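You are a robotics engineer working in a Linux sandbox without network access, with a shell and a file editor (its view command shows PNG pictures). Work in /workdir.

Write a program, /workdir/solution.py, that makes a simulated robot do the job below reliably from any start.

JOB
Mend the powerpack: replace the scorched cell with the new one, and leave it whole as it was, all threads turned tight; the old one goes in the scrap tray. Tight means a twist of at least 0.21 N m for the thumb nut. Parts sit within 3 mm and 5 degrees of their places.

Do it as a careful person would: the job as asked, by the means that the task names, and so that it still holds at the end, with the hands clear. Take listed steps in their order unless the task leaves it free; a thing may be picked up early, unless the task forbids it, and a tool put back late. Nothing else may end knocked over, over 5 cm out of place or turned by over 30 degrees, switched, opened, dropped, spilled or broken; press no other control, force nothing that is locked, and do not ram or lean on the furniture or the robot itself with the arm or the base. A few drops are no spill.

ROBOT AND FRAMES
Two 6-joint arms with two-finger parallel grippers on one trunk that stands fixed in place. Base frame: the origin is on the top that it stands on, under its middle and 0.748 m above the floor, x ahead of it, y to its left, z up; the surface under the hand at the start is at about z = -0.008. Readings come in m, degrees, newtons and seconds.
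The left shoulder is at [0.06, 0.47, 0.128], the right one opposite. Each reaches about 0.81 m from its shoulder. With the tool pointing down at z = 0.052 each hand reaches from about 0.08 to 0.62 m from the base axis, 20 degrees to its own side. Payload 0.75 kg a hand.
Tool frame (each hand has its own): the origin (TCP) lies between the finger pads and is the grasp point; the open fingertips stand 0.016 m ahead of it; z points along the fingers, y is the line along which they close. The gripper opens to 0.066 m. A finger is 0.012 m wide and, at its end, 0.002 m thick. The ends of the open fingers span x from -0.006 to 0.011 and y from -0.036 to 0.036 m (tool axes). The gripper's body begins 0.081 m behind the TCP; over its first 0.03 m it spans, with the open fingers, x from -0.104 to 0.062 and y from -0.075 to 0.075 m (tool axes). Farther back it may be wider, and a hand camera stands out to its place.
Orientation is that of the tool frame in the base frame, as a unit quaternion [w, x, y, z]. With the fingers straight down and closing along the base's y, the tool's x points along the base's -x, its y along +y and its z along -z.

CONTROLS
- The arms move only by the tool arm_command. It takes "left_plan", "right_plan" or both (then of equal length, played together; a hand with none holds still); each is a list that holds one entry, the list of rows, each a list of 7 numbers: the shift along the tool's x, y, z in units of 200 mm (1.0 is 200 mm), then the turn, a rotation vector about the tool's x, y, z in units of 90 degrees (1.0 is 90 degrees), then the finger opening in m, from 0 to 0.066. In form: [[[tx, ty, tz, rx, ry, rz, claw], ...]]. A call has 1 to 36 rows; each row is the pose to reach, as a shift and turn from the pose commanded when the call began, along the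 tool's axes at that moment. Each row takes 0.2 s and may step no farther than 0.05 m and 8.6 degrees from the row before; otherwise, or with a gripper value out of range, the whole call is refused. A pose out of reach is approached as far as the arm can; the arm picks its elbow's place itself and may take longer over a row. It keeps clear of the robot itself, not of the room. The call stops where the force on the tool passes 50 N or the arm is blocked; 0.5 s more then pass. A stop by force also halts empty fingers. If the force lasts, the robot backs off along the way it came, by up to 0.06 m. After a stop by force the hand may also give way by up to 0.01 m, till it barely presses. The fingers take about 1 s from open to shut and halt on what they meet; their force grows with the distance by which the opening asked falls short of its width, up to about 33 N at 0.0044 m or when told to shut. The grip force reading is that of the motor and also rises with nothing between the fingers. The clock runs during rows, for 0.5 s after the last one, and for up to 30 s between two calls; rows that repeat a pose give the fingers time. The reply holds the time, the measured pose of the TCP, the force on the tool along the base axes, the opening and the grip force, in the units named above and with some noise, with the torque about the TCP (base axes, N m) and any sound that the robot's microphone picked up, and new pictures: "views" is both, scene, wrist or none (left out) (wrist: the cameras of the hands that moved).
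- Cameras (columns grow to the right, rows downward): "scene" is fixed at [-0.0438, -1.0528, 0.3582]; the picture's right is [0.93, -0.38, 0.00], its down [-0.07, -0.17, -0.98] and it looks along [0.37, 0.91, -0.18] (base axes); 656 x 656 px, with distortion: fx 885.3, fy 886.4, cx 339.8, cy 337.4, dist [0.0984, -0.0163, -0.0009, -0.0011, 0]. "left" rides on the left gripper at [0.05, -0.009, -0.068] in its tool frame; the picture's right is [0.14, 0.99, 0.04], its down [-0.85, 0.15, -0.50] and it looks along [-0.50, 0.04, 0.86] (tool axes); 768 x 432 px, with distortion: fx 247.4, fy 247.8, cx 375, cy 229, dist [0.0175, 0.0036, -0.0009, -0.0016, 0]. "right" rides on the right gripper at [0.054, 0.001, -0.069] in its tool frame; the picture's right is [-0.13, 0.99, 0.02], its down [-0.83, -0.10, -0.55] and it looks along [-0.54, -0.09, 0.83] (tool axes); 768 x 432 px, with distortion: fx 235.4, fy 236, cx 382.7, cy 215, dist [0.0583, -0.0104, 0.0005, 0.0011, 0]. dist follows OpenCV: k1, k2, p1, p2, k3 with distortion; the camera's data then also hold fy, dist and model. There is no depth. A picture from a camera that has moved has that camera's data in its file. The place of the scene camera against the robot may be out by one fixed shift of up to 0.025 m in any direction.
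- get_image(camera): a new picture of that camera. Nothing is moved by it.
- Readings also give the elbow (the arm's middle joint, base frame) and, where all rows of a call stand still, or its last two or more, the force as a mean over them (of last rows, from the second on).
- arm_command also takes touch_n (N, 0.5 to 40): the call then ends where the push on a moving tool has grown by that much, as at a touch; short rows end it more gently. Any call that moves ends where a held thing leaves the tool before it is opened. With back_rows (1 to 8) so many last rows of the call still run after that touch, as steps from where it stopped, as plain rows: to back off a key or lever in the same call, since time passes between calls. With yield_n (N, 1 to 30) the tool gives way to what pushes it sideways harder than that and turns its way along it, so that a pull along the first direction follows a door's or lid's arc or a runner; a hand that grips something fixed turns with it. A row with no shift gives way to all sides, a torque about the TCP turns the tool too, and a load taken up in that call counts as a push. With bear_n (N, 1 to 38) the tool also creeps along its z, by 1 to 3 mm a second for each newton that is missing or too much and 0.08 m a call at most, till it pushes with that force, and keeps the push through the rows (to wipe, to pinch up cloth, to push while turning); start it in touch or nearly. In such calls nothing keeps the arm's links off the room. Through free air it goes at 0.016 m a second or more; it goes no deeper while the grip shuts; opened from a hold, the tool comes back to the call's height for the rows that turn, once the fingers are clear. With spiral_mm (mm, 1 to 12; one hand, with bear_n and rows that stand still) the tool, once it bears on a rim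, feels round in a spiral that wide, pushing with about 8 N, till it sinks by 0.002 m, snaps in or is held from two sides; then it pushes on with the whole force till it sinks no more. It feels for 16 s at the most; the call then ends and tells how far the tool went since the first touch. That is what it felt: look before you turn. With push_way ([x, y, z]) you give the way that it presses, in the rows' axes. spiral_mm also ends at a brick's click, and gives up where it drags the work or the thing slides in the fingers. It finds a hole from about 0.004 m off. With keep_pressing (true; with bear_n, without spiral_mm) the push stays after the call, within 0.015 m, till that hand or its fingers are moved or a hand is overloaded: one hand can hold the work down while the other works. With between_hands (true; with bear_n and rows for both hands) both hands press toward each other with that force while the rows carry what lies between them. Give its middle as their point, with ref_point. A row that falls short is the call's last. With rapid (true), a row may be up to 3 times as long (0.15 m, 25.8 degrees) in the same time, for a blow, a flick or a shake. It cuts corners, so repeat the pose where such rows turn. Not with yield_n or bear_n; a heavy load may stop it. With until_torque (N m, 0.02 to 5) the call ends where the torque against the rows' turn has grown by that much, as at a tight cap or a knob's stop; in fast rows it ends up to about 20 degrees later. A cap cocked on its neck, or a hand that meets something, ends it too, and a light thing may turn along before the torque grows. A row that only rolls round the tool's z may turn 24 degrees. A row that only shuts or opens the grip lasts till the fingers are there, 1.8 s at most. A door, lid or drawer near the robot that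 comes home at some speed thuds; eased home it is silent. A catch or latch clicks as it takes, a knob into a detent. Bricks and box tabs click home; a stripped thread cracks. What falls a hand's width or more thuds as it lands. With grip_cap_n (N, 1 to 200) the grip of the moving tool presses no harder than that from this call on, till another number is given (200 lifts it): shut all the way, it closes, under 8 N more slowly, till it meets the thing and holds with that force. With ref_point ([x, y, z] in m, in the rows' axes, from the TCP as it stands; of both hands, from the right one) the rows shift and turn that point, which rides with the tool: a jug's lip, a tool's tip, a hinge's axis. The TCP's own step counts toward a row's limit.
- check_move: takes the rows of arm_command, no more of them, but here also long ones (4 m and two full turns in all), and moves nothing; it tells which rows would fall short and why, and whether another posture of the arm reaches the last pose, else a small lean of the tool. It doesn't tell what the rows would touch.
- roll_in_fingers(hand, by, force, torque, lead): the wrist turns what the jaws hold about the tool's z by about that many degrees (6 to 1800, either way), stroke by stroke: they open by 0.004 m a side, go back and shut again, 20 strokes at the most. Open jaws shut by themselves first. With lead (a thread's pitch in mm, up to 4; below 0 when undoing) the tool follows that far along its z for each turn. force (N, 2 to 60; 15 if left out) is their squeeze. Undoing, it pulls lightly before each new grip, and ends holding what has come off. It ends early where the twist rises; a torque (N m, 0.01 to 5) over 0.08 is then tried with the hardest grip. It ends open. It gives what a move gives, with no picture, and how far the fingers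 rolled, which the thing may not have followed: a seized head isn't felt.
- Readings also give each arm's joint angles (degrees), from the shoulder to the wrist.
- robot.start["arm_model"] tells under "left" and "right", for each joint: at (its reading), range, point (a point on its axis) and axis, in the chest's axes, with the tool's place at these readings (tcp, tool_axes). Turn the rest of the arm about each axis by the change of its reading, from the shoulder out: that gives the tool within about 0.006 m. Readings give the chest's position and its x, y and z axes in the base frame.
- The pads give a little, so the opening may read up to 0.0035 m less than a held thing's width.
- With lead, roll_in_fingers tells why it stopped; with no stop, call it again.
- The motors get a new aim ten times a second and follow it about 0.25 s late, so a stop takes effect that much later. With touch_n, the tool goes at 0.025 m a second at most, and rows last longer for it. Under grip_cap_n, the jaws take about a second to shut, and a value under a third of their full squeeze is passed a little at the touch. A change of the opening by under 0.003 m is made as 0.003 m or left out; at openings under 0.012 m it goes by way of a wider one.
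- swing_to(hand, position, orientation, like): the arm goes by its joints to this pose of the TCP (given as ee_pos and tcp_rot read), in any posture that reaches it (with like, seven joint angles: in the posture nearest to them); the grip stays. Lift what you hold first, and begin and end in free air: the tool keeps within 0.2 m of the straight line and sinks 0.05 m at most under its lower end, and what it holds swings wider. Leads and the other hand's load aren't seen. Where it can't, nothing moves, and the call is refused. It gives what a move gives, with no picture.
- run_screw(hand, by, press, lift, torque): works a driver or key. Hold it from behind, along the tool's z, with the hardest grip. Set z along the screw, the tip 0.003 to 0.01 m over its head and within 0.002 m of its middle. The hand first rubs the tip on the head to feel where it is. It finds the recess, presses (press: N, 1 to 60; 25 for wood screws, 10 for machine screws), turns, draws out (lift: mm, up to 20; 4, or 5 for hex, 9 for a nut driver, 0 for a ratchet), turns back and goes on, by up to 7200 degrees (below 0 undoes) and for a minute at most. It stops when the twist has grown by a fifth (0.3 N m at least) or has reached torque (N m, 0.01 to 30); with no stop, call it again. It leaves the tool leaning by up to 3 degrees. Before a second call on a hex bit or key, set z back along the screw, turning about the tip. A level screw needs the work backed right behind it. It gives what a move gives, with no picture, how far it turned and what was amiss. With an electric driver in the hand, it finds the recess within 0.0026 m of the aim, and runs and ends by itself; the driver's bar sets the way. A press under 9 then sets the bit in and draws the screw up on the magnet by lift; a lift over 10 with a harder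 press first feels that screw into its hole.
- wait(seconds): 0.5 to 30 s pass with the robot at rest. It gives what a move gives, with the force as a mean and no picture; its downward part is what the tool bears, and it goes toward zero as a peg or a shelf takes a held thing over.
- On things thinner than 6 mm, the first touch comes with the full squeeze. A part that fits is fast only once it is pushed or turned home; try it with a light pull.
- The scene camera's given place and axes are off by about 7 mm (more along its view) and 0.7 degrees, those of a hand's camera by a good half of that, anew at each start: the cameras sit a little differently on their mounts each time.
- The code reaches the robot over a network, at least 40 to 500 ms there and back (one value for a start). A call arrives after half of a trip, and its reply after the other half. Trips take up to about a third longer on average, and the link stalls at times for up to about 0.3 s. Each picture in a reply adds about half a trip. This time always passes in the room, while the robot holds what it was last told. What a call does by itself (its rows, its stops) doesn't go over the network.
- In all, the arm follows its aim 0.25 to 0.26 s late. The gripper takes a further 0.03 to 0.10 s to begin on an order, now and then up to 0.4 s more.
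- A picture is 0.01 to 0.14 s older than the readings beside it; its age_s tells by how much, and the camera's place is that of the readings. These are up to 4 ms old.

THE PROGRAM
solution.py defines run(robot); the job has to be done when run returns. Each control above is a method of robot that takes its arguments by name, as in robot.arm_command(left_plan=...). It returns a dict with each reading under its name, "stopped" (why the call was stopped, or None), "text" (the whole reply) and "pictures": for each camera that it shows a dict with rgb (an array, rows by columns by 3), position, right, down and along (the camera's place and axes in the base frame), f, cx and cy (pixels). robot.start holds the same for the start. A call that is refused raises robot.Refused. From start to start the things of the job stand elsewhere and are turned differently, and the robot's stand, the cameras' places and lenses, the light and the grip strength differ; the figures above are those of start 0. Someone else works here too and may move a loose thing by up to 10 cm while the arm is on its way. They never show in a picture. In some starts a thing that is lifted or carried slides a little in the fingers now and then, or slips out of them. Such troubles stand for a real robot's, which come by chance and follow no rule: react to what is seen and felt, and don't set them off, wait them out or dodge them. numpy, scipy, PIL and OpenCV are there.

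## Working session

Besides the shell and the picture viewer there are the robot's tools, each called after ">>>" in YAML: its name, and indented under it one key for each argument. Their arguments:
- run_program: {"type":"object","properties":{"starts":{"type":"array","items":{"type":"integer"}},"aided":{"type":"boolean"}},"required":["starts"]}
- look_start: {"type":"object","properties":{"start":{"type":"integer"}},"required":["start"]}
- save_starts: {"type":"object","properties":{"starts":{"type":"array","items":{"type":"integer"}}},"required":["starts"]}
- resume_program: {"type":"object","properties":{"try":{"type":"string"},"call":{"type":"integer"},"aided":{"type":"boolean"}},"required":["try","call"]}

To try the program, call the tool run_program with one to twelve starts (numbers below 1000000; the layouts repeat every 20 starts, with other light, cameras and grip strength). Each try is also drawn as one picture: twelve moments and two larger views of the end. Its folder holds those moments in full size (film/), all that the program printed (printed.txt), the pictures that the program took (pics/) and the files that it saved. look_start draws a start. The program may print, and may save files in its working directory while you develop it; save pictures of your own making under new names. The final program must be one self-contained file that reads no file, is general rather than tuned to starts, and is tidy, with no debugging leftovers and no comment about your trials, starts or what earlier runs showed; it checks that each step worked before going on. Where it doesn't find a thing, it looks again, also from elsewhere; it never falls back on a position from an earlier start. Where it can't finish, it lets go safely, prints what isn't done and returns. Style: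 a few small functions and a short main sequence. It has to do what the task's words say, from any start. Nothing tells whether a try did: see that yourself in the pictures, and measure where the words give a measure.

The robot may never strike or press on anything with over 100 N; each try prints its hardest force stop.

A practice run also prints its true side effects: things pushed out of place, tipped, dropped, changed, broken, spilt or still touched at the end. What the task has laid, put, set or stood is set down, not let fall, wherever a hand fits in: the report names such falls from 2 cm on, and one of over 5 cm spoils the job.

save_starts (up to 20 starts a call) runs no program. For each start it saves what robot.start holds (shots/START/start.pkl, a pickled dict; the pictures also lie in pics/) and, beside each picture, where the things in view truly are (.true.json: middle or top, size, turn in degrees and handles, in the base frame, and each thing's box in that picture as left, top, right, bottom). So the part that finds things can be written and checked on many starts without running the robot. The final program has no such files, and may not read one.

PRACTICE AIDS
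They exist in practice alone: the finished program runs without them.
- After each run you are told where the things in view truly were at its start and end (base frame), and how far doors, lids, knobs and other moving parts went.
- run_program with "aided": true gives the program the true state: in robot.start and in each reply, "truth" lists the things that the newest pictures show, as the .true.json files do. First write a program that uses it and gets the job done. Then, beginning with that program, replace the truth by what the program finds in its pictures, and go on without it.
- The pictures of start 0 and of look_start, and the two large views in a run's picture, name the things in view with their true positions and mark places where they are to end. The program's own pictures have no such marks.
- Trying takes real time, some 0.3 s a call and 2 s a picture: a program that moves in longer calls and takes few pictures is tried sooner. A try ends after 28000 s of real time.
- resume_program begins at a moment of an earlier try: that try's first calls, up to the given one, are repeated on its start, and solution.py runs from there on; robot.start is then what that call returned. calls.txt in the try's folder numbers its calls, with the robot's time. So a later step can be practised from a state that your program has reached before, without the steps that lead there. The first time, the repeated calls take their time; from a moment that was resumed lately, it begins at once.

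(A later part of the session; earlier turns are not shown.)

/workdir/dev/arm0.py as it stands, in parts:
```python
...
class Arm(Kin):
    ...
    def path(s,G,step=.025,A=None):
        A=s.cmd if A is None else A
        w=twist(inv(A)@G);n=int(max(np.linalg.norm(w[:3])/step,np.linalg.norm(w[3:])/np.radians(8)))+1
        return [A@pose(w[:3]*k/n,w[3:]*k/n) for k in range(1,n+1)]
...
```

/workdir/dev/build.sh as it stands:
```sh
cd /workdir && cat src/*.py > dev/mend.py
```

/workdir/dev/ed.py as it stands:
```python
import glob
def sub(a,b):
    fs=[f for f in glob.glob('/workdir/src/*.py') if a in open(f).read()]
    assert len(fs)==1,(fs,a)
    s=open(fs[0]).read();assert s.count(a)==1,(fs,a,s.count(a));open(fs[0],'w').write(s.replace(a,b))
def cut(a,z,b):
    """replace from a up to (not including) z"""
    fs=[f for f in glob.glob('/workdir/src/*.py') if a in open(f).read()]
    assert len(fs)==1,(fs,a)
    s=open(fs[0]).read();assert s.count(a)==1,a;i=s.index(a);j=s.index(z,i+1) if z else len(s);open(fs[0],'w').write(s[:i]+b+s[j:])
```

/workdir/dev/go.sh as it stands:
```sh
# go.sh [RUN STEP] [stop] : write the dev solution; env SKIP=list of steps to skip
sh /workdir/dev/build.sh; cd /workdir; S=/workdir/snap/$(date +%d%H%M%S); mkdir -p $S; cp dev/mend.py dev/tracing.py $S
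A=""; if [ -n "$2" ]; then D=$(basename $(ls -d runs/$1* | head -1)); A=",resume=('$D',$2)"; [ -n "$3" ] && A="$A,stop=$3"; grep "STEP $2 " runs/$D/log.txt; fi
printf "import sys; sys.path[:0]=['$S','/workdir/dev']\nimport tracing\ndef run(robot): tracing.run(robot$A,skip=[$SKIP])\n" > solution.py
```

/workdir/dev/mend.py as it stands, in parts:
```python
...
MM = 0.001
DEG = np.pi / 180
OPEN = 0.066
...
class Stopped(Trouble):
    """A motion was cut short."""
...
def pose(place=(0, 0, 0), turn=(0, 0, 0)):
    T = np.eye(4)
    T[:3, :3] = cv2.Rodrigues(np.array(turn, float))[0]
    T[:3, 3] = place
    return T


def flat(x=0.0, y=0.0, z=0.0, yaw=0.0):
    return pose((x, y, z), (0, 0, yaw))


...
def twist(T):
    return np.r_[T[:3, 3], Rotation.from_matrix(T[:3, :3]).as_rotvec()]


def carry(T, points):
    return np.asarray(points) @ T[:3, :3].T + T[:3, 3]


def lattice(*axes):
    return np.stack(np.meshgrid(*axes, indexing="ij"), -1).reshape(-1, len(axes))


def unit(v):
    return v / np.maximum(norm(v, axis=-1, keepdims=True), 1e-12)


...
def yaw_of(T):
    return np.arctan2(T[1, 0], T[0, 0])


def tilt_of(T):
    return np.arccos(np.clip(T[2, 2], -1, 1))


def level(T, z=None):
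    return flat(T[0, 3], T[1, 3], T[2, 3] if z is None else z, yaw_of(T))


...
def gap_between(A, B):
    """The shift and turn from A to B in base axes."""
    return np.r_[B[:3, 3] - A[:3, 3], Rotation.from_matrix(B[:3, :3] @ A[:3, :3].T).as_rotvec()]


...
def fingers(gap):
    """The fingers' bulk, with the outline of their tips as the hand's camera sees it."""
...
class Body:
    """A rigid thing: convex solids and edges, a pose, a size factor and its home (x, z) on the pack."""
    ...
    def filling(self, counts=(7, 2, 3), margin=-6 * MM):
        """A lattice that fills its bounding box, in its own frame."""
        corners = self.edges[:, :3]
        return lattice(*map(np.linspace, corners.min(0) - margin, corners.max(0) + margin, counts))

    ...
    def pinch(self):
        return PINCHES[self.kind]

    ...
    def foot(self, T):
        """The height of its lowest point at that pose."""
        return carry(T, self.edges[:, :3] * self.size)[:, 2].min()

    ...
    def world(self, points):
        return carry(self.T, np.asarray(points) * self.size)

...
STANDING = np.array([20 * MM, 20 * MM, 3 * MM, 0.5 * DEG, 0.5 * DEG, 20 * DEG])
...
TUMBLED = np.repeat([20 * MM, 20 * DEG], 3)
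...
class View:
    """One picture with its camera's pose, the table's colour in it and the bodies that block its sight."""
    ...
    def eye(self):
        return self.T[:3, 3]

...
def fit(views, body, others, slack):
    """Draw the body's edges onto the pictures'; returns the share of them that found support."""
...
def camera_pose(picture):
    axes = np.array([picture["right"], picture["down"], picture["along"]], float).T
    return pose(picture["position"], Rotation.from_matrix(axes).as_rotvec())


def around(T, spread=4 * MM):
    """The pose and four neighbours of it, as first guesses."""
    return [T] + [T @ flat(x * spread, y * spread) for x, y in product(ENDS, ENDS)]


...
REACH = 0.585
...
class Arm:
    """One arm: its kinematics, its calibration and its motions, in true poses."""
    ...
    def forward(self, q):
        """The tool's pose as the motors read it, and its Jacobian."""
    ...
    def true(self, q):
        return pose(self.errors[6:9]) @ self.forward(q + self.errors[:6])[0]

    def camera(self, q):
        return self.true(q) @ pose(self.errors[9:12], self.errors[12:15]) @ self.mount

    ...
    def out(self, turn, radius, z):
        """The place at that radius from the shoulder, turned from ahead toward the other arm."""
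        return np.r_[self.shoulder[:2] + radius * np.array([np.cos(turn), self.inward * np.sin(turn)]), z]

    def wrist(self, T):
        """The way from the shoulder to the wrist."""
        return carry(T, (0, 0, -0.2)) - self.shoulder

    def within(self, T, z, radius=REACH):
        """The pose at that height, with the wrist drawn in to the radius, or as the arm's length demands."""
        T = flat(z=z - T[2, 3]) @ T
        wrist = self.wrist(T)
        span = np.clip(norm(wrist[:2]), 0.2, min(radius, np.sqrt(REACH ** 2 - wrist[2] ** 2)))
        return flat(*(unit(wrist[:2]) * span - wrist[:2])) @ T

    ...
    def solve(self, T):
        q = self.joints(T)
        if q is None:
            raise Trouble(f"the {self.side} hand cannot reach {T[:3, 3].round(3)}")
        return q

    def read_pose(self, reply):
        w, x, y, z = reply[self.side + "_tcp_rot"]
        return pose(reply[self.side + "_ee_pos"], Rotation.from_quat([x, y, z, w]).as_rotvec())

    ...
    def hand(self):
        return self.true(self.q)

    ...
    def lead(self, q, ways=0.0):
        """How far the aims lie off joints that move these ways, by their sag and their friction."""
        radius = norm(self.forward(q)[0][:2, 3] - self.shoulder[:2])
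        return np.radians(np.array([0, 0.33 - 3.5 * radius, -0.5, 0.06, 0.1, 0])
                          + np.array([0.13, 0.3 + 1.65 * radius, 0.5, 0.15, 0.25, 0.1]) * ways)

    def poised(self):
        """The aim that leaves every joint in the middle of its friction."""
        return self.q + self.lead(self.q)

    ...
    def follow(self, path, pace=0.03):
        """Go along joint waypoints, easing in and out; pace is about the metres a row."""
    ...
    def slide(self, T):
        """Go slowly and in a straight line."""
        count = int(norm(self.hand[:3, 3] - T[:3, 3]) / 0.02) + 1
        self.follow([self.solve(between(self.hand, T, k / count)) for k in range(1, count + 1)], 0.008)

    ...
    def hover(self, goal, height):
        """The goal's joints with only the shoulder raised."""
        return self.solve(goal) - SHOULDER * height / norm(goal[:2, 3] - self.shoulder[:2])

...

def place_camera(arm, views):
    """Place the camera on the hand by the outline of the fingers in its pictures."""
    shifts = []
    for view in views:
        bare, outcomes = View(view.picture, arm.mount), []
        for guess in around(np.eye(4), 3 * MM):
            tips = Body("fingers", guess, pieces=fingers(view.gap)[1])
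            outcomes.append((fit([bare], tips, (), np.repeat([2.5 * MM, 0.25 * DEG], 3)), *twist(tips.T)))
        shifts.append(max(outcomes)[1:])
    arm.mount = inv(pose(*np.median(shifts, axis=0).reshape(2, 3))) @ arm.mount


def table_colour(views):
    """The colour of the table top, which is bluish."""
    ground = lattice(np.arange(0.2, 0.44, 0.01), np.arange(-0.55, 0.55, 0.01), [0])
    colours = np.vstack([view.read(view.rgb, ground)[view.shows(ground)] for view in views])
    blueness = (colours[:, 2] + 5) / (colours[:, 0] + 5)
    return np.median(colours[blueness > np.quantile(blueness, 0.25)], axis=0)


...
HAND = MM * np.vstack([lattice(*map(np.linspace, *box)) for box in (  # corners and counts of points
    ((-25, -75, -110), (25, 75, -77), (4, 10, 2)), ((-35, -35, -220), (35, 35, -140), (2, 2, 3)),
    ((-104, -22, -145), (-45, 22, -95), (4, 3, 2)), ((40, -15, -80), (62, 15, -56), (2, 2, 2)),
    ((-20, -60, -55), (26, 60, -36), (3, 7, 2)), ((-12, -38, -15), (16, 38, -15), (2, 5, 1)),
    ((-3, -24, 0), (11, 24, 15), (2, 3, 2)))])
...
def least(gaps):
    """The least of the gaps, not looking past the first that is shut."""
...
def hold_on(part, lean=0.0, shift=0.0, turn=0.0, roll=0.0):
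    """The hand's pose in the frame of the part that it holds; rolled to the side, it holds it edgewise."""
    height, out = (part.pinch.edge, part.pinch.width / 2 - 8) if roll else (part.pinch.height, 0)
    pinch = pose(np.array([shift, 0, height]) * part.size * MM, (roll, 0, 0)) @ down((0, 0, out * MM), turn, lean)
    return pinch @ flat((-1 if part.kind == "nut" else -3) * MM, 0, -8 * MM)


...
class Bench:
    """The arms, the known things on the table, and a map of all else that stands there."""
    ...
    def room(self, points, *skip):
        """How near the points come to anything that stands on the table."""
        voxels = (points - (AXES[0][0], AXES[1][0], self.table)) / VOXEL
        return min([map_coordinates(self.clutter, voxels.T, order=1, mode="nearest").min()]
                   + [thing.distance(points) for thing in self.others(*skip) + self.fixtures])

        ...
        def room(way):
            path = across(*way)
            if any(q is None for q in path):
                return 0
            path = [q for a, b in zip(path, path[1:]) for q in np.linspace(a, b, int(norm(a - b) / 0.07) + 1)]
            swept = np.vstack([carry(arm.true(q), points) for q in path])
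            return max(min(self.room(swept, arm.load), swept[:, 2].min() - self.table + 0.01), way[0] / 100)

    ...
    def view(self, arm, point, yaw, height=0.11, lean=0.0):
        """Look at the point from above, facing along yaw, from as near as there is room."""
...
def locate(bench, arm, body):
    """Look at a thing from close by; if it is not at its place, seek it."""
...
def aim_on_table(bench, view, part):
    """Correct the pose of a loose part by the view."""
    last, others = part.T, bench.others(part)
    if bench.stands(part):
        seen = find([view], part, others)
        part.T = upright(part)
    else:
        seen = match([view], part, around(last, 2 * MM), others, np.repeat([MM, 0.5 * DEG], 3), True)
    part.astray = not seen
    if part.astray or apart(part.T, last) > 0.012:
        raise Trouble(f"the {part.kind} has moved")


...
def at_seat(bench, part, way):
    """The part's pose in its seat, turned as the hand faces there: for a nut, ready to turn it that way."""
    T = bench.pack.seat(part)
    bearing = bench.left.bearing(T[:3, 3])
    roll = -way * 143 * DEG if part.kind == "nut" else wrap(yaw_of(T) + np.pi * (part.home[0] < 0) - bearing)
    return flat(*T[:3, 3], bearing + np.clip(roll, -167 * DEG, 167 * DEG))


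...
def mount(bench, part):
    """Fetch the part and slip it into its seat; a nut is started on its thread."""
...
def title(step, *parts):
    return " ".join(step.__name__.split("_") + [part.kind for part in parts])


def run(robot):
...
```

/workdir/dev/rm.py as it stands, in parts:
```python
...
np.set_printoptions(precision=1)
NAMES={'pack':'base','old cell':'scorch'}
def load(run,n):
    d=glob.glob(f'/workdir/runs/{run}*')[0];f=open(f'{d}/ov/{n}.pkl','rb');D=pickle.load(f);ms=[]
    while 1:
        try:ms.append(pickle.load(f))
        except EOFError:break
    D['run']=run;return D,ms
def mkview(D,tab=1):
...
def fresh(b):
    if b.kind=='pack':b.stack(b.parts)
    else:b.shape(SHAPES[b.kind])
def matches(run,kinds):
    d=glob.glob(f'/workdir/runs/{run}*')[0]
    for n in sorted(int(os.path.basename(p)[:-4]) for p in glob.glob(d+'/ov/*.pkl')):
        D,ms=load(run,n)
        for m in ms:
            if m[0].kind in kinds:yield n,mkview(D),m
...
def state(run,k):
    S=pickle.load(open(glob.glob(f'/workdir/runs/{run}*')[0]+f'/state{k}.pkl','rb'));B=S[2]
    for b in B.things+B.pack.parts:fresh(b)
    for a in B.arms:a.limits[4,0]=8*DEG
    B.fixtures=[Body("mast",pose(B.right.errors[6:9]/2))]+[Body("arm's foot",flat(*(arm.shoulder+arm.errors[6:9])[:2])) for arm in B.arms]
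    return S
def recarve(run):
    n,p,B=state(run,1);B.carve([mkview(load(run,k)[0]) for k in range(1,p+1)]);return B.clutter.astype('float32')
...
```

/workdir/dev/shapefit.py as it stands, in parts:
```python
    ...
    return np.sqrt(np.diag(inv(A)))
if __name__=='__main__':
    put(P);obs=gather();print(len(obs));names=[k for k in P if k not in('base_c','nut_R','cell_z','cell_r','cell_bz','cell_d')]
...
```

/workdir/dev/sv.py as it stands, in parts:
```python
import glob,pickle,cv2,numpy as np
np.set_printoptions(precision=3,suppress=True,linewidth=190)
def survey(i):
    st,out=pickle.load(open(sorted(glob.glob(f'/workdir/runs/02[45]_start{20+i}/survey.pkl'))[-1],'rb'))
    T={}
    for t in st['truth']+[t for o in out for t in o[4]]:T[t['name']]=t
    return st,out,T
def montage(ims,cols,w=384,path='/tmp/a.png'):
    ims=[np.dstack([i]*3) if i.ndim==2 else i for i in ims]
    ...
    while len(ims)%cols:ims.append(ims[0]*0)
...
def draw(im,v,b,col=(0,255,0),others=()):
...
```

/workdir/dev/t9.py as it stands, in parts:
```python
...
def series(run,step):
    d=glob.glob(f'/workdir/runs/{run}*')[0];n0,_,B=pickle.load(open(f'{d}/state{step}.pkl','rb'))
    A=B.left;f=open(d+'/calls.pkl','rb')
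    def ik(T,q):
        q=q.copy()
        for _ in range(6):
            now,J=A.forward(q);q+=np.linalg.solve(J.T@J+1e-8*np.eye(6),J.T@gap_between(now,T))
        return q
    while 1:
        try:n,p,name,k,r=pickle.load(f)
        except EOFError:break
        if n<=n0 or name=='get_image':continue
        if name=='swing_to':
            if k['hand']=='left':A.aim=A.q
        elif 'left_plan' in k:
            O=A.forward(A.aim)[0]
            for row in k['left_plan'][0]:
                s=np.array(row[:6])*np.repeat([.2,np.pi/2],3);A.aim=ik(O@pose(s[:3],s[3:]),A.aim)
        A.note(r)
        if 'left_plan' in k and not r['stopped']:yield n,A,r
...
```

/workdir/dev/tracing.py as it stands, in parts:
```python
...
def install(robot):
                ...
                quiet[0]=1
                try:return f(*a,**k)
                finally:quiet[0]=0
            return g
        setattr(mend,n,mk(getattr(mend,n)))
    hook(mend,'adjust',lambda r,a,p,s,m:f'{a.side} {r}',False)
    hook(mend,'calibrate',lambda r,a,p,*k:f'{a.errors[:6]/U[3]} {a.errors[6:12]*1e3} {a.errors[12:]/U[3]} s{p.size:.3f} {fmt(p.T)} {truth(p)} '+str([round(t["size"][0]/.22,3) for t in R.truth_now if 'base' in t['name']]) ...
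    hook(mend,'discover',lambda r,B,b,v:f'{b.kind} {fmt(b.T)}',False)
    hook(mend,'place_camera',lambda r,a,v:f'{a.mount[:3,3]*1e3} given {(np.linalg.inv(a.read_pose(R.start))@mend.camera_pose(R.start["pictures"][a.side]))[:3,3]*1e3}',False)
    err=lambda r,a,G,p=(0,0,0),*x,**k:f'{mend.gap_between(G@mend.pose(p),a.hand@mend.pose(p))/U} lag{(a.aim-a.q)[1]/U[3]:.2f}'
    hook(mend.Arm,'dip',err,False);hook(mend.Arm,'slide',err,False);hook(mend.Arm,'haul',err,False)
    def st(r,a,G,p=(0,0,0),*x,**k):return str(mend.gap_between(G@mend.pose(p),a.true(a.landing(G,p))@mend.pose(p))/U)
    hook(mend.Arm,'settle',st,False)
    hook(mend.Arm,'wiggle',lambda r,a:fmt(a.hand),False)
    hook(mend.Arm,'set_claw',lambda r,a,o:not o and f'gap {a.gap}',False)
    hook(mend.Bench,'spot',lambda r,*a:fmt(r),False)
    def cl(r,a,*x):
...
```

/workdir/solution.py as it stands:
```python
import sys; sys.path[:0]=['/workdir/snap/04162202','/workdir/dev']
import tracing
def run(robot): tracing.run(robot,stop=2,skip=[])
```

View /tmp/a.png

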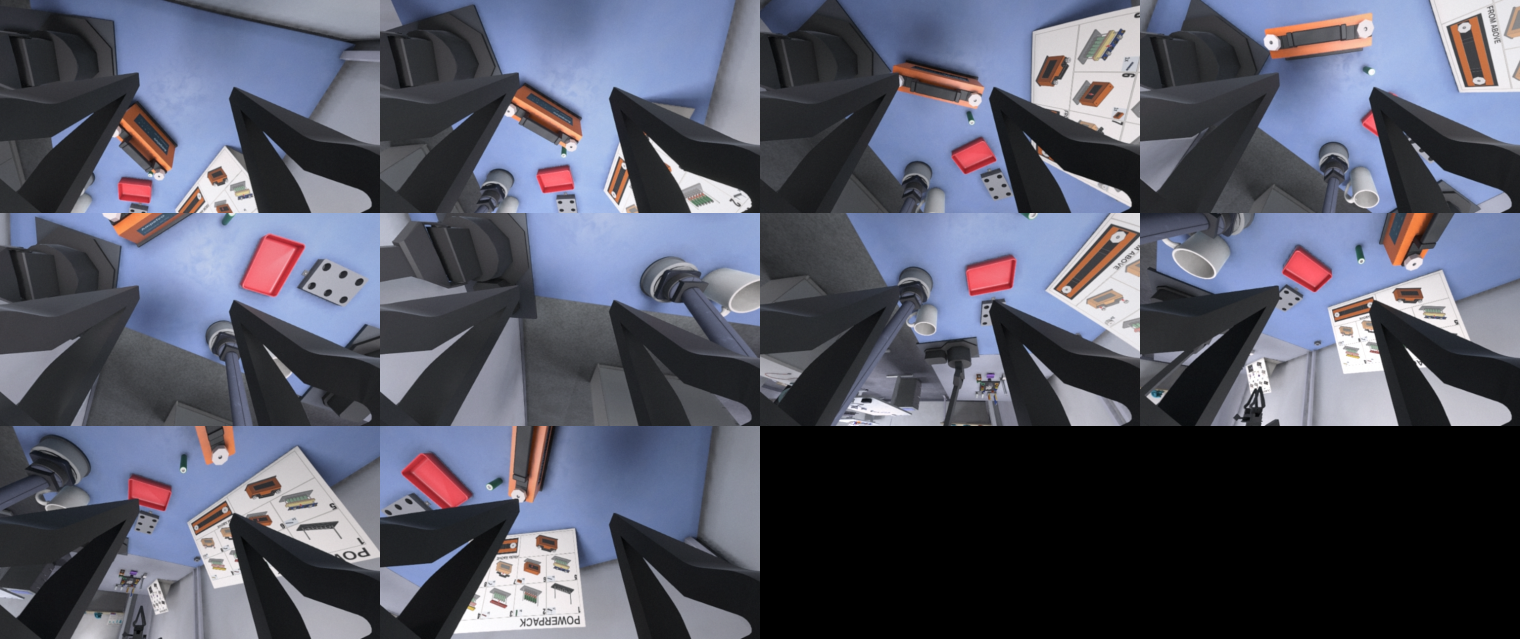

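```bash
cd /workdir/dev; cat > mkstates.py <<'E'
from rm import *
R={0:'031_start0',1:'036',2:'031_start22',3:'032',5:'031_start25',6:'046_start46',7:'046_start47',8:'046_start48',9:'042',10:'046_start50',11:'031_start11',12:'044',13:'046_start53',14:'031_start34',15:'046_start55',16:'046_start56',17:'031_start17',18:'031_start38',19:'046_start59'}
for a in sys.argv[1:]:R={int(a.split('=')[0]):a.split('=')[1]}
os.makedirs('states',exist_ok=True)
for i,r in R.items():
    try:
        n,p,B=state(r,1);B.clutter=recarve(r);pickle.dump(B,open(f'states/{i}.pkl','wb'))
    except Exception as e:print(i,r,repr(e))
E
python mkstates.py
cat > dry.py <<'E'
"""kinematic dry run: dry.py layouts seeds [drop rate] [move rate]"""
from rm import *
import time,traceback
M=mend
class W:pass
class Refused(Exception):pass
class Rob:Refused=Refused
def play(a,aims,claws=None,**k):
    if claws:a.claw=min(claws[-1],OPEN)
    last=a.forward(a.aim)[0]
    for q in aims:
        T=a.forward(q)[0];g=twist(inv(last)@T);last=T
        if norm(g[:3])>0.05 or norm(g[3:])>8.6*DEG:W.notes.append(f'ROW {W.step} {g/np.repeat([MM,DEG],3)}')
        a.q=np.clip(a.q,q-a.lead(a.q,1),q-a.lead(a.q,-1));a.aim=q;W.rows+=1
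        P=carry(a.hand,HAND[HAND[:,2]<-0.01])
        skip=[t for t in W.B.things if t.astray]+[a.load,W.target]
        r=min(W.B.room(P,*skip),P[:,2].min()-W.B.table+.01)
        if r<W.least[0]:W.least=(r,W.step,a.side,(a.hand[:3,3]*1e3).round())
        if a.load and W.swinging and W.rng.random()<W.drop/25:drop(a);raise Stopped('dropped')
def free(b,T,m=0):
    P=carry(T,b.filling((12,4,4),0)*b.size);return W.B.room(P,b)>m and -0.1<T[0,3]<.68 and abs(T[1,3])<.58
def drop(a):
    b=a.load;T0=a.hand@a.grip;W.held=False;r=W.rng
    for k in range(200):
        roll={'nut':r.choice([0,0,90,180]),'cell':90,'old cell':90,'hood':0,'handle':r.choice([0,0,90,-90])}.get(b.kind,r.choice([0,0,0,0,90,-90]))*DEG
        yaw=yaw_of(T0)+r.normal()*(.4 if b.pinch.symmetry==1 else 9)
        T=flat(*(T0[:2,3]+r.normal(size=2)*(.02+k*.001)),0,yaw)@pose(turn=(roll,0,0));T=flat(z=W.B.table-b.foot(T))@T
        if free(b,T):break
    W.true[b]=T;W.drops.append((b.kind,round(roll/DEG),(T[:2,3]*1e3).round()))
def exact(a,q):a.q=q;a.aim=a.poised()
def settle(a,goal,*x,**k):exact(a,a.hover(goal,a.hand[2,3]-goal[2,3]))
Arm.play=play;Arm.settle=settle;Arm.dip=lambda a,goal,*x,**k:exact(a,a.solve(goal));Arm.rests=lambda a:True
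Arm.holds=lambda a:a.claw==0 and W.held;Arm.wiggle=lambda a:0
def haul(a,T):g=inv(a.hand)@W.B.pack.T;a.slide(T);exact(a,a.solve(T));W.true[W.B.pack]=a.hand@g
Arm.haul=haul
def look(a):
    if a.load:a.load.T=a.hand@a.grip
    W.looks+=1;return a.camera(a.q)
Arm.look=look
def set_claw(a,o):a.claw=min(o,OPEN);W.held=o==0;a.gap=a.claw or a.span
Arm.set_claw=set_claw
def seen(views,p):
    n=0
    for C in views:
        x,y,z=carry(inv(C),p);n+=z>0 and abs(x/z)<1.4 and abs(y/z)<.8
    return n>=min(2,len(views))
def find_(views,b,others=(),radius=.15,slack=STANDING,hints=()):
    if len(views)==1 and b is not W.B.pack and W.rng.random()<W.move:
        for _ in range(50):
            T=flat(*unit(W.rng.normal(size=2))*W.rng.uniform(.05,.1))@W.true[b]
            if free(b,T,.005):W.true[b]=T;W.drops.append((b.kind,'moved',(T[:2,3]*1e3).round()));break
    T=W.true[b]
    if slack is not TUMBLED and tilt_of(T)>.1 or not seen(views,carry(T,b.filling().mean(0))):return 0
    b.T=T@flat(yaw=np.pi*(T[:3,0]@b.T[:3,0]<0));return 1
M.find=find_;M.match=lambda *a,**k:1
M.unscrew=lambda a,n,s:exact(a,a.solve(at_seat(W.B,n,-1)@hold_on(n))) or setattr(n,'T',at_seat(W.B,n,-1))
M.stroke=lambda *a:0;M.tighten=lambda a,n:M.let_go(a)
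def enter(a,pack,entry,bores):a.follow([a.hover(entry@inv(a.grip),.012)])
M.enter=enter
def scorched(B):
    M.locate(B,B.left,B.pack);B.view(B.left,B.pack.world((0,0,.06)),yaw_of(B.pack.T)+np.pi/2);return B.pack.cells[W.rng.integers(6)]
M.find_scorched=scorched
lg=M.let_go
def let_go(a):
    b=a.load
    if b and W.held:
        T=a.hand@a.grip;W.true[b]=level(T,W.B.table) if tilt_of(T)<60*DEG else T
    lg(a)
M.let_go=let_go
sw=Bench.swing
def swing(B,a,g):
    W.swinging=1
    try:sw(B,a,g)
    finally:W.swinging=0
Bench.swing=swing
gr=M.grasp
def grasp(B,a,part,*x):W.target=part;gr(B,a,part,*x)
M.grasp=grasp
class Abort(Exception):pass
def say(s):
    if 'dropped' not in s and 'has moved' not in s:
        W.notes.append(s)
        if len(W.notes)>2:raise Abort
M.print=say
att=M.attempt
def attempt(B,step,*p):
    W.step=title(step,*p);return step is M.survey or att(B,step,*p)
M.attempt=attempt
def go(i,seed,drop=0,move=0):
    B=pickle.load(open(f'states/{i}.pkl','rb'));W.B=B;W.rng=np.random.default_rng(seed*100+i);W.drop,W.move=drop,move
    for b in B.things+B.pack.parts+B.fixtures:fresh(b)
    for a in B.arms:a.robot=Rob;a.span=0
    W.true={b:b.T for b in B.things};W.notes=[];W.drops=[];W.least=(1,);W.rows=W.looks=W.swinging=0;W.target=None;W.held=False
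    M.Bench=lambda r:B;t=time.time()
    try:M.run(None)
    except Abort:pass
    except Exception:traceback.print_exc()
    print(i,seed,'FAIL' if W.notes else 'ok',f'{time.time()-t:.0f}s rows {W.rows} looks {W.looks} least {W.least[0]*1e3:.0f}',*W.least[1:],W.notes[:1],len(W.drops),W.drops[-1:] if W.notes else '',flush=True)
    return B
if __name__=='__main__':
    A=sys.argv
    for seed in eval(A[2]):
        for i in eval(A[1]):
            if os.path.exists(f'states/{i}.pkl'):go(i,seed,*map(float,A[3:]))
E
python - <<'E'
from ed import *
sub("span = np.clip(norm(wrist[:2]), 0.2, min(radius, np.sqrt(REACH ** 2 - wrist[2] ** 2)))","span = max(0.2, min(norm(wrist[:2]), radius, np.sqrt(REACH ** 2 - wrist[2] ** 2)))")
E
sh build.sh; export OMP_NUM_THREADS=1; (python dry.py "range(10)" "[0]" > /tmp/d1 2>&1 & python dry.py "range(10,20)" "[0]" >/tmp/d2 2>&1; wait); cat /tmp/d1 /tmp/d2
```

```text
0 031_start0 FileNotFoundError(2, 'No such file or directory')
2 031_start22 FileNotFoundError(2, 'No such file or directory')
5 031_start25 FileNotFoundError(2, 'No such file or directory')
11 031_start11 FileNotFoundError(2, 'No such file or directory')
14 031_start34 FileNotFoundError(2, 'No such file or directory')
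17 031_start17 FileNotFoundError(2, 'No such file or directory')
18 031_start38 FileNotFoundError(2, 'No such file or directory')
1 0 ok 18s rows 2244 looks 90 least -4 put on hood left [362. 304. 338.] [] 0 
Traceback (most recent call last):
  File "/workdir/dev/dry.py", line 104, in <module>
    if os.path.exists(f'states/{i}.pkl'):go(i,seed,*map(float,A[3:]))
                                         ~~^^^^^^^^^^^^^^^^^^^^^^^^^^
  File "/workdir/dev/dry.py", line 90, in go
    B=pickle.load(open(f'states/{i}.pkl','rb'));W.B=B;W.rng=np.random.default_rng(seed*100+i);W.drop,W.move=drop,move
_pickle.UnpicklingError: NEWOBJ class argument must be a type, not function
10 0 ok 18s rows 2493 looks 94 least 0 put on handle left [206.  72. 100.] [] 0 
Traceback (most recent call last):
  File "/workdir/dev/dry.py", line 104, in <module>
    if os.path.exists(f'states/{i}.pkl'):go(i,seed,*map(float,A[3:]))
                                         ~~^^^^^^^^^^^^^^^^^^^^^^^^^^
  File "/workdir/dev/dry.py", line 90, in go
    B=pickle.load(open(f'states/{i}.pkl','rb'));W.B=B;W.rng=np.random.default_rng(seed*100+i);W.drop,W.move=drop,move
_pickle.UnpicklingError: NEWOBJ class argument must be a type, not function
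```

```bash
cd /workdir/dev; sed -i 's/    B=pickle.load(open(f.states/    M.Bench=Bench;B=pickle.load(open(f'"'"'states/' dry.py; grep -h "place_camera" ../runs/046_start4[678]/log.txt ../runs/046_start5*/log.txt; python - <<'E'
from rm import *
n,p,B=state('046_start48',1);ims=[]
a=B.left;given=a.mount.copy()
import re
l=[x for x in open('/workdir/runs/046_start48/log.txt') if 'place_camera' in x][1];given[:3,3]=np.array(l.split('given')[1].strip(' []\n').split(),float)/1e3
for k in range(11,21):
    v=mkview(load('046_start48',k)[0],0);bare=View(v.picture,given);out=[]
    for g in around(np.eye(4),3*MM):
        tips=Body('fingers',g,pieces=fingers(v.gap)[1]);out.append((fit([bare],tips,(),np.repeat([2.5*MM,.25*DEG],3)),tips))
    s,t=max(out,key=lambda o:o[0]);print(k,round(s,2),twist(t.T)[:3]*1e3)
    im=v.picture['rgb'].copy();draw(im,bare,t);ims.append(im[100:400,150:600])
montage(ims[:6],3,480)
E
```

```text
[25 p10]  place_camera [ 54.8   3.3 -65.6] given [ 52.7   4.8 -66. ]
[46 p20]  place_camera [ 49.8  -5.8 -72.8] given [ 54.1  -5.3 -71.9]
[25 p10]  place_camera [ 47.2  -2.5 -71.8] given [ 46.1  -1.9 -67.7]
[46 p20]  place_camera [ 51.   -2.2 -76.7] given [ 52.2  -0.4 -72.9]
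[25 p10]  place_camera [ 45.   -5.7 -67.8] given [ 47.3  -3.5 -68. ]
[46 p20]  place_camera [ 56.6   1.6 -71. ] given [ 55.4   3.5 -69.8]
[25 p10]  place_camera [ 50.7   0.5 -69.6] given [ 53.5   0.7 -71.2]
[46 p20]  place_camera [ 52.8   3.5 -71.5] given [ 54.6   2.7 -72.2]
[25 p10]  place_camera [ 51.6   8.8 -69.7] given [ 52.1   6.3 -66.3]
[46 p20]  place_camera [ 53.5  -5.4 -68. ] given [ 56.2  -5.  -71.2]
[25 p10]  place_camera [ 55.2   4.  -80. ] given [ 53.2   4.6 -72.3]
[46 p20]  place_camera [ 50.1  -5.9 -65.4] given [ 49.7  -6.4 -68.2]
[25 p10]  place_camera [ 51.5   5.5 -72.2] given [ 48.2   1.7 -70.8]
[46 p20]  place_camera [ 55.8  -3.  -72.4] given [ 53.6  -3.7 -72.3]
[25 p10]  place_camera [ 50.7   1.4 -71.8] given [ 49.6  -2.6 -69.5]
[46 p20]  place_camera [ 50.7  -9.4 -71.9] given [ 53.   -7.5 -68.4]
11 0.63 [-1.2  1.8  1.3]
12 0.67 [-1.2  1.8  1.2]
13 0.64 [-1.2  1.8  1.2]
14 0.66 [-1.2  1.9  1.2]
15 0.65 [-1.2  1.8  1.2]
16 0.63 [-1.2  1.8  1.2]
17 0.67 [-1.2  1.9  1.1]
18 0.67 [-1.2  1.8  1.1]
19 0.68 [-1.2  1.9  1.2]
20 0.68 [-1.2  1.8  1.2]
```

View /tmp/a.png

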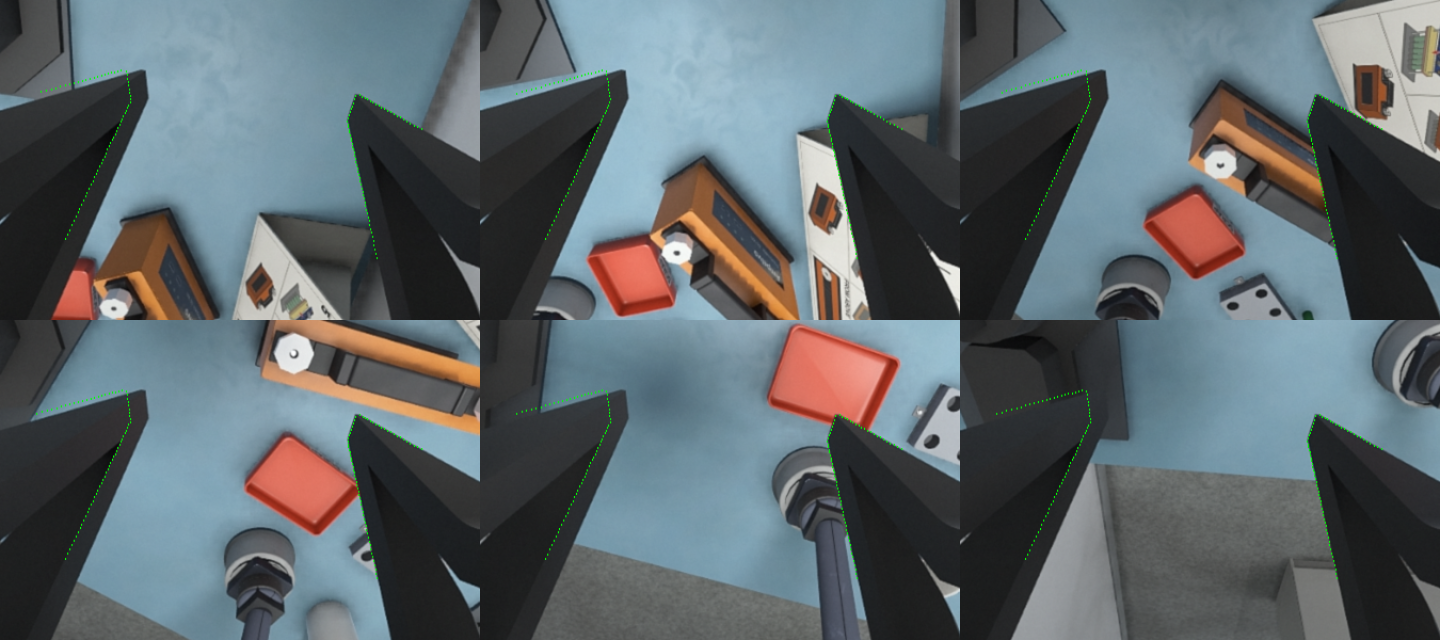

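```bash
cd /workdir/dev; python - <<'E'
from ed import *
cut('''    shifts = []
    for view in views:
        bare''','''

def table_colour''','''    views, outline, outcomes = [View(view.picture, arm.mount) for view in views], fingers(views[0].gap)[1], []
    for shift in lattice(*[(-4.5 * MM, 0, 4.5 * MM)] * 3):
        tips = Body("fingers", pose(shift), pieces=outline)
        outcomes.append((fit(views, tips, (), np.repeat([4 * MM, 0.11 * DEG], 3)), tips.T))
    arm.mount = inv(max(outcomes, key=lambda outcome: outcome[0])[1]) @ arm.mount
''')
sub("place_camera(arm, views)\n    arm.table","place_camera(arm, views[::2])\n    arm.table")
E
sh build.sh; cat > t_cam.py <<'E'
from rm import *
import time
for d in sorted(glob.glob('/workdir/runs/04[246]_*'))+glob.glob('/workdir/runs/03[26]_*'):
    run=os.path.basename(d);L=[x for x in open(d+'/log.txt') if 'place_camera' in x]
    for side,l,ks in zip(('right','left'),L,(range(1,11),range(11,21))):
        Ds=[load(run,k)[0] for k in ks];vs=[mkview(D,0) for D in Ds]
        f=open(d+'/calls.pkl','rb');last=None
        while 1:
            n,p,name,k,r=pickle.load(f)
            if p==ks[0]:break
            last=r
        a=Arm.__new__(Arm);a.side=side;given=a.mount=inv(a.read_pose(last))@camera_pose(Ds[0]['pic'])
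        old=np.array(l.split('place_camera')[1].split('given')[0].strip(' []').split(),float)
        t=time.time();place_camera(a,vs[::2]);t=time.time()-t
        tips=Body('fingers',pieces=fingers(vs[0].gap)[1]);s=fit([View(v.picture,a.mount) for v in vs],tips,(),np.repeat([.01*MM,.001*DEG],3))
        print(run,side,f'{s:.2f} {t:.1f}s new-old',a.mount[:3,3]*1e3-old,'new-given',gap_between(given,a.mount)/np.repeat([MM,DEG],3))
E
python t_cam.py
```

```text
042_start49 right 0.90 0.7s new-old [ 0.   0.1 -0. ] new-given [-4.2 -1.2 -2.3  0.2 -0.1 -0.1]
042_start49 left 0.87 0.6s new-old [-0.   0.1 -0.1] new-given [ 1.3  0.5 -4.9  0.   0.  -0.1]
044_start52 right 0.90 0.6s new-old [-0.   0.  -0.1] new-given [-4.2  0.1 -1.7 -0.  -0.1  0.2]
044_start52 left 0.92 0.6s new-old [ 0. -0.  0.] new-given [ 1.5 -3.5 -1.4  0.  -0.  -0. ]
046_start44 right 0.91 0.6s new-old [ 2.7  2.7 -5.9] new-given [ 0.3  4.7 -4.4  0.2 -0.  -0.2]
046_start44 left 0.89 0.6s new-old [ 0.1 -0.1 -0. ] new-given [-1.3 -1.6 -1.   0.1 -0.1 -0.1]
046_start46 right 0.90 0.6s new-old [  3.6   1.3 -11.6] new-given [  6.   -0.2 -11.    0.   -0.    0.1]
046_start46 left 0.89 0.6s new-old [ 0.1  0.2 -0.1] new-given [-4.2 -0.2 -0.7  0.  -0.  -0.3]
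046_start47 right 0.93 0.6s new-old [-0.  -0.  -0.1] new-given [ 0.8 -0.4 -4.3  0.2 -0.   0. ]
046_start47 left 0.89 0.7s new-old [-0.1 -0.1 -0.2] new-given [-1.3 -2.2 -4.1  0.1 -0.1 -0. ]
046_start48 right 0.92 0.6s new-old [-0.   0.2 -0.1] new-given [-2.4 -1.9  0.4 -0.   0.   0.1]
046_start48 left 0.91 0.6s new-old [ 3.9 -2.8 -8.1] new-given [ 5.4 -3.9 -9.1  0.  -0.  -0.2]
046_start50 right 0.92 0.6s new-old [ 3.4  2.6 -8.9] new-given [ 0.7  2.4 -7.4 -0.  -0.   0. ]
046_start50 left 0.85 0.6s new-old [ 0.1 -0.1  0.1] new-given [-1.7  0.6  0.8 -0.4 -0.1  0.3]
046_start53 right 0.93 0.6s new-old [ 2.6  1.6 -9.9] new-given [  1.9   4.2 -13.1  -0.1   0.    0.2]
046_start53 left 0.91 0.6s new-old [0.1 0.1 0.1] new-given [-2.7 -0.2  3.   0.1 -0.1 -0.1]
046_start55 right 0.90 0.6s new-old [-0.1 -0.  -0.2] new-given [ 2.1 -0.6 -7.8  0.2 -0.  -0.3]
046_start55 left 0.89 0.6s new-old [ 0.   0.1 -0. ] new-given [ 0.6  0.6  2.8 -0.2 -0.  -0.2]
046_start56 right 0.91 0.6s new-old [-0.5  0.2 -6.1] new-given [ 3.1  3.7 -7.8  0.1 -0.   0.1]
046_start56 left 0.89 0.6s new-old [-0.   0.2 -0.1] new-given [ 2.2  0.8 -0.  -0.1 -0.  -0.1]
046_start59 right 0.90 0.6s new-old [0.1 0.  0. ] new-given [ 0.9  3.9 -2.4 -0.1  0.   0.2]
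046_start59 left 0.86 0.6s new-old [-0.1 -0.  -0.2] new-given [-1.9 -1.7 -3.5  0.1 -0.1 -0.3]
036_start41 right 0.91 0.6s new-old [ 0.2  0.  -0.2] new-given [ 0.9  1.2 -1.7  0.1  0.1 -0. ]
036_start41 left 0.87 0.6s new-old [ 0.1  0.  -0.4] new-given [-4.5 -2.4  1.1  0.4 -0.1 -0.5]
032_start3 right 0.90 0.6s new-old [-0.1 -0.1 -0.5] new-given [ 2.2  1.4 -4.9 -0.1 -0.1  0.3]
032_start3 left 0.90 0.6s new-old [ 0.2  0.1 -0.3] new-given [-3.2 -0.3 -1.1  0.1 -0.1 -0.4]
```

```bash
cd /workdir/dev; cat > t_cam2.py <<'E'
from rm import *
import collections
for run,st in(('032',1),('042',1),('043',9),('045',2)):
    B=state(run,st)[2];d=glob.glob(f'/workdir/runs/{run}*')[0];out=collections.defaultdict(list)
    for n in sorted(int(os.path.basename(p)[:-4]) for p in glob.glob(d+'/ov/*.pkl')):
        D,_=load(run,n);a=getattr(B,D['side']);v=mkview(D,0)
        tips=Body('fingers',pieces=fingers(v.gap)[1]);s=fit([View(v.picture,a.mount)],tips,(),np.repeat([4*MM,.01*DEG],3))
        if s>.7:out[D['side'],round(v.gap*500)*2].append(tips.T[:3,3]*1e3)
    for k in sorted(out):print(run,k,len(out[k]),np.median(out[k],0))
E
python t_cam2.py
```

```text
032 ('left', 18) 13 [ 0.3 -0.  -0.3]
032 ('left', 24) 1 [ 0.3 -0.1 -0.3]
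032 ('left', 26) 2 [-0.  -0.   0.4]
032 ('left', 36) 4 [-0.  -0.   0.3]
032 ('left', 38) 2 [-0.1 -0.   0.6]
032 ('left', 40) 2 [-0.3 -0.   0.9]
032 ('left', 42) 5 [-0.2 -0.   0.7]
032 ('left', 44) 1 [ 0.1 -0.   0.1]
032 ('left', 54) 3 [ 0.1 -0.   0.1]
032 ('left', 58) 1 [-0.2 -0.   0.6]
032 ('left', 66) 50 [-0.1 -0.   0.3]
032 ('right', 18) 1 [ 0.3 -0.  -0.3]
032 ('right', 42) 2 [-0.2 -0.   0.7]
032 ('right', 66) 13 [-0.1 -0.   0.3]
042 ('left', 26) 4 [ 0.2 -0.1 -0.4]
042 ('left', 36) 6 [ 0.2 -0.1 -0.4]
042 ('left', 40) 3 [ 0.1 -0.1 -0.3]
042 ('left', 42) 1 [ 0.1 -0.  -0. ]
042 ('left', 46) 1 [ 0.  -0.   0.1]
042 ('left', 52) 2 [ 0. -0. -0.]
042 ('left', 56) 1 [-0.  -0.   0.1]
042 ('left', 66) 37 [-0. -0.  0.]
042 ('right', 66) 10 [-0.  0.  0.]
043 ('left', 40) 1 [ 0.1 -0.   0. ]
043 ('left', 66) 4 [-0.  0.  0.]
043 ('right', 16) 4 [ 0.4 -0.  -0.7]
043 ('right', 40) 1 [ 0.1 -0.   0.1]
043 ('right', 66) 12 [ 0. -0. -0.]
045 ('left', 28) 4 [ 0.3 -0.1 -0.4]
045 ('left', 36) 2 [ 0.3 -0.1 -0.4]
045 ('left', 38) 4 [ 0.2 -0.1 -0.2]
045 ('left', 42) 3 [ 0.2 -0.1 -0.3]
045 ('left', 44) 1 [ 0.2 -0.1 -0.3]
045 ('left', 54) 2 [-0.1 -0.   0.2]
045 ('left', 60) 1 [ 0. -0. -0.]
045 ('left', 66) 19 [ 0. -0. -0.]
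```

```bash
cd /workdir/dev; python - <<'E'
from ed import *
sub('''    for shift in lattice(*[(-4.5 * MM, 0, 4.5 * MM)] * 3):
        tips = Body("fingers", pose(shift), pieces=outline)''','''    for shift in MM * lattice(range(-6, 7, 4), range(-6, 7, 4), range(-14, 15, 7)):
        tips = Body("fingers", pose(arm.mount[:3, :3] @ shift), pieces=outline)''')
E
sh go.sh; sed -i 's/robot,skip/robot,stop=2,skip/' ../solution.py; python t_cam.py | awk '{print $3,$4}' | tr '\n' ' '
```

```text
0.90 1.8s 0.87 1.7s 0.90 1.8s 0.92 1.8s 0.91 1.7s 0.89 1.7s 0.90 1.7s 0.89 1.7s 0.93 1.9s 0.89 1.8s 0.92 1.9s 0.91 1.8s 0.92 1.8s 0.85 1.7s 0.93 1.8s 0.91 1.8s 0.90 1.8s 0.89 1.9s 0.90 1.8s 0.89 1.7s 0.90 1.8s 0.86 1.8s 0.91 1.8s 0.87 1.9s 0.90 1.9s 0.90 1.8s 
```

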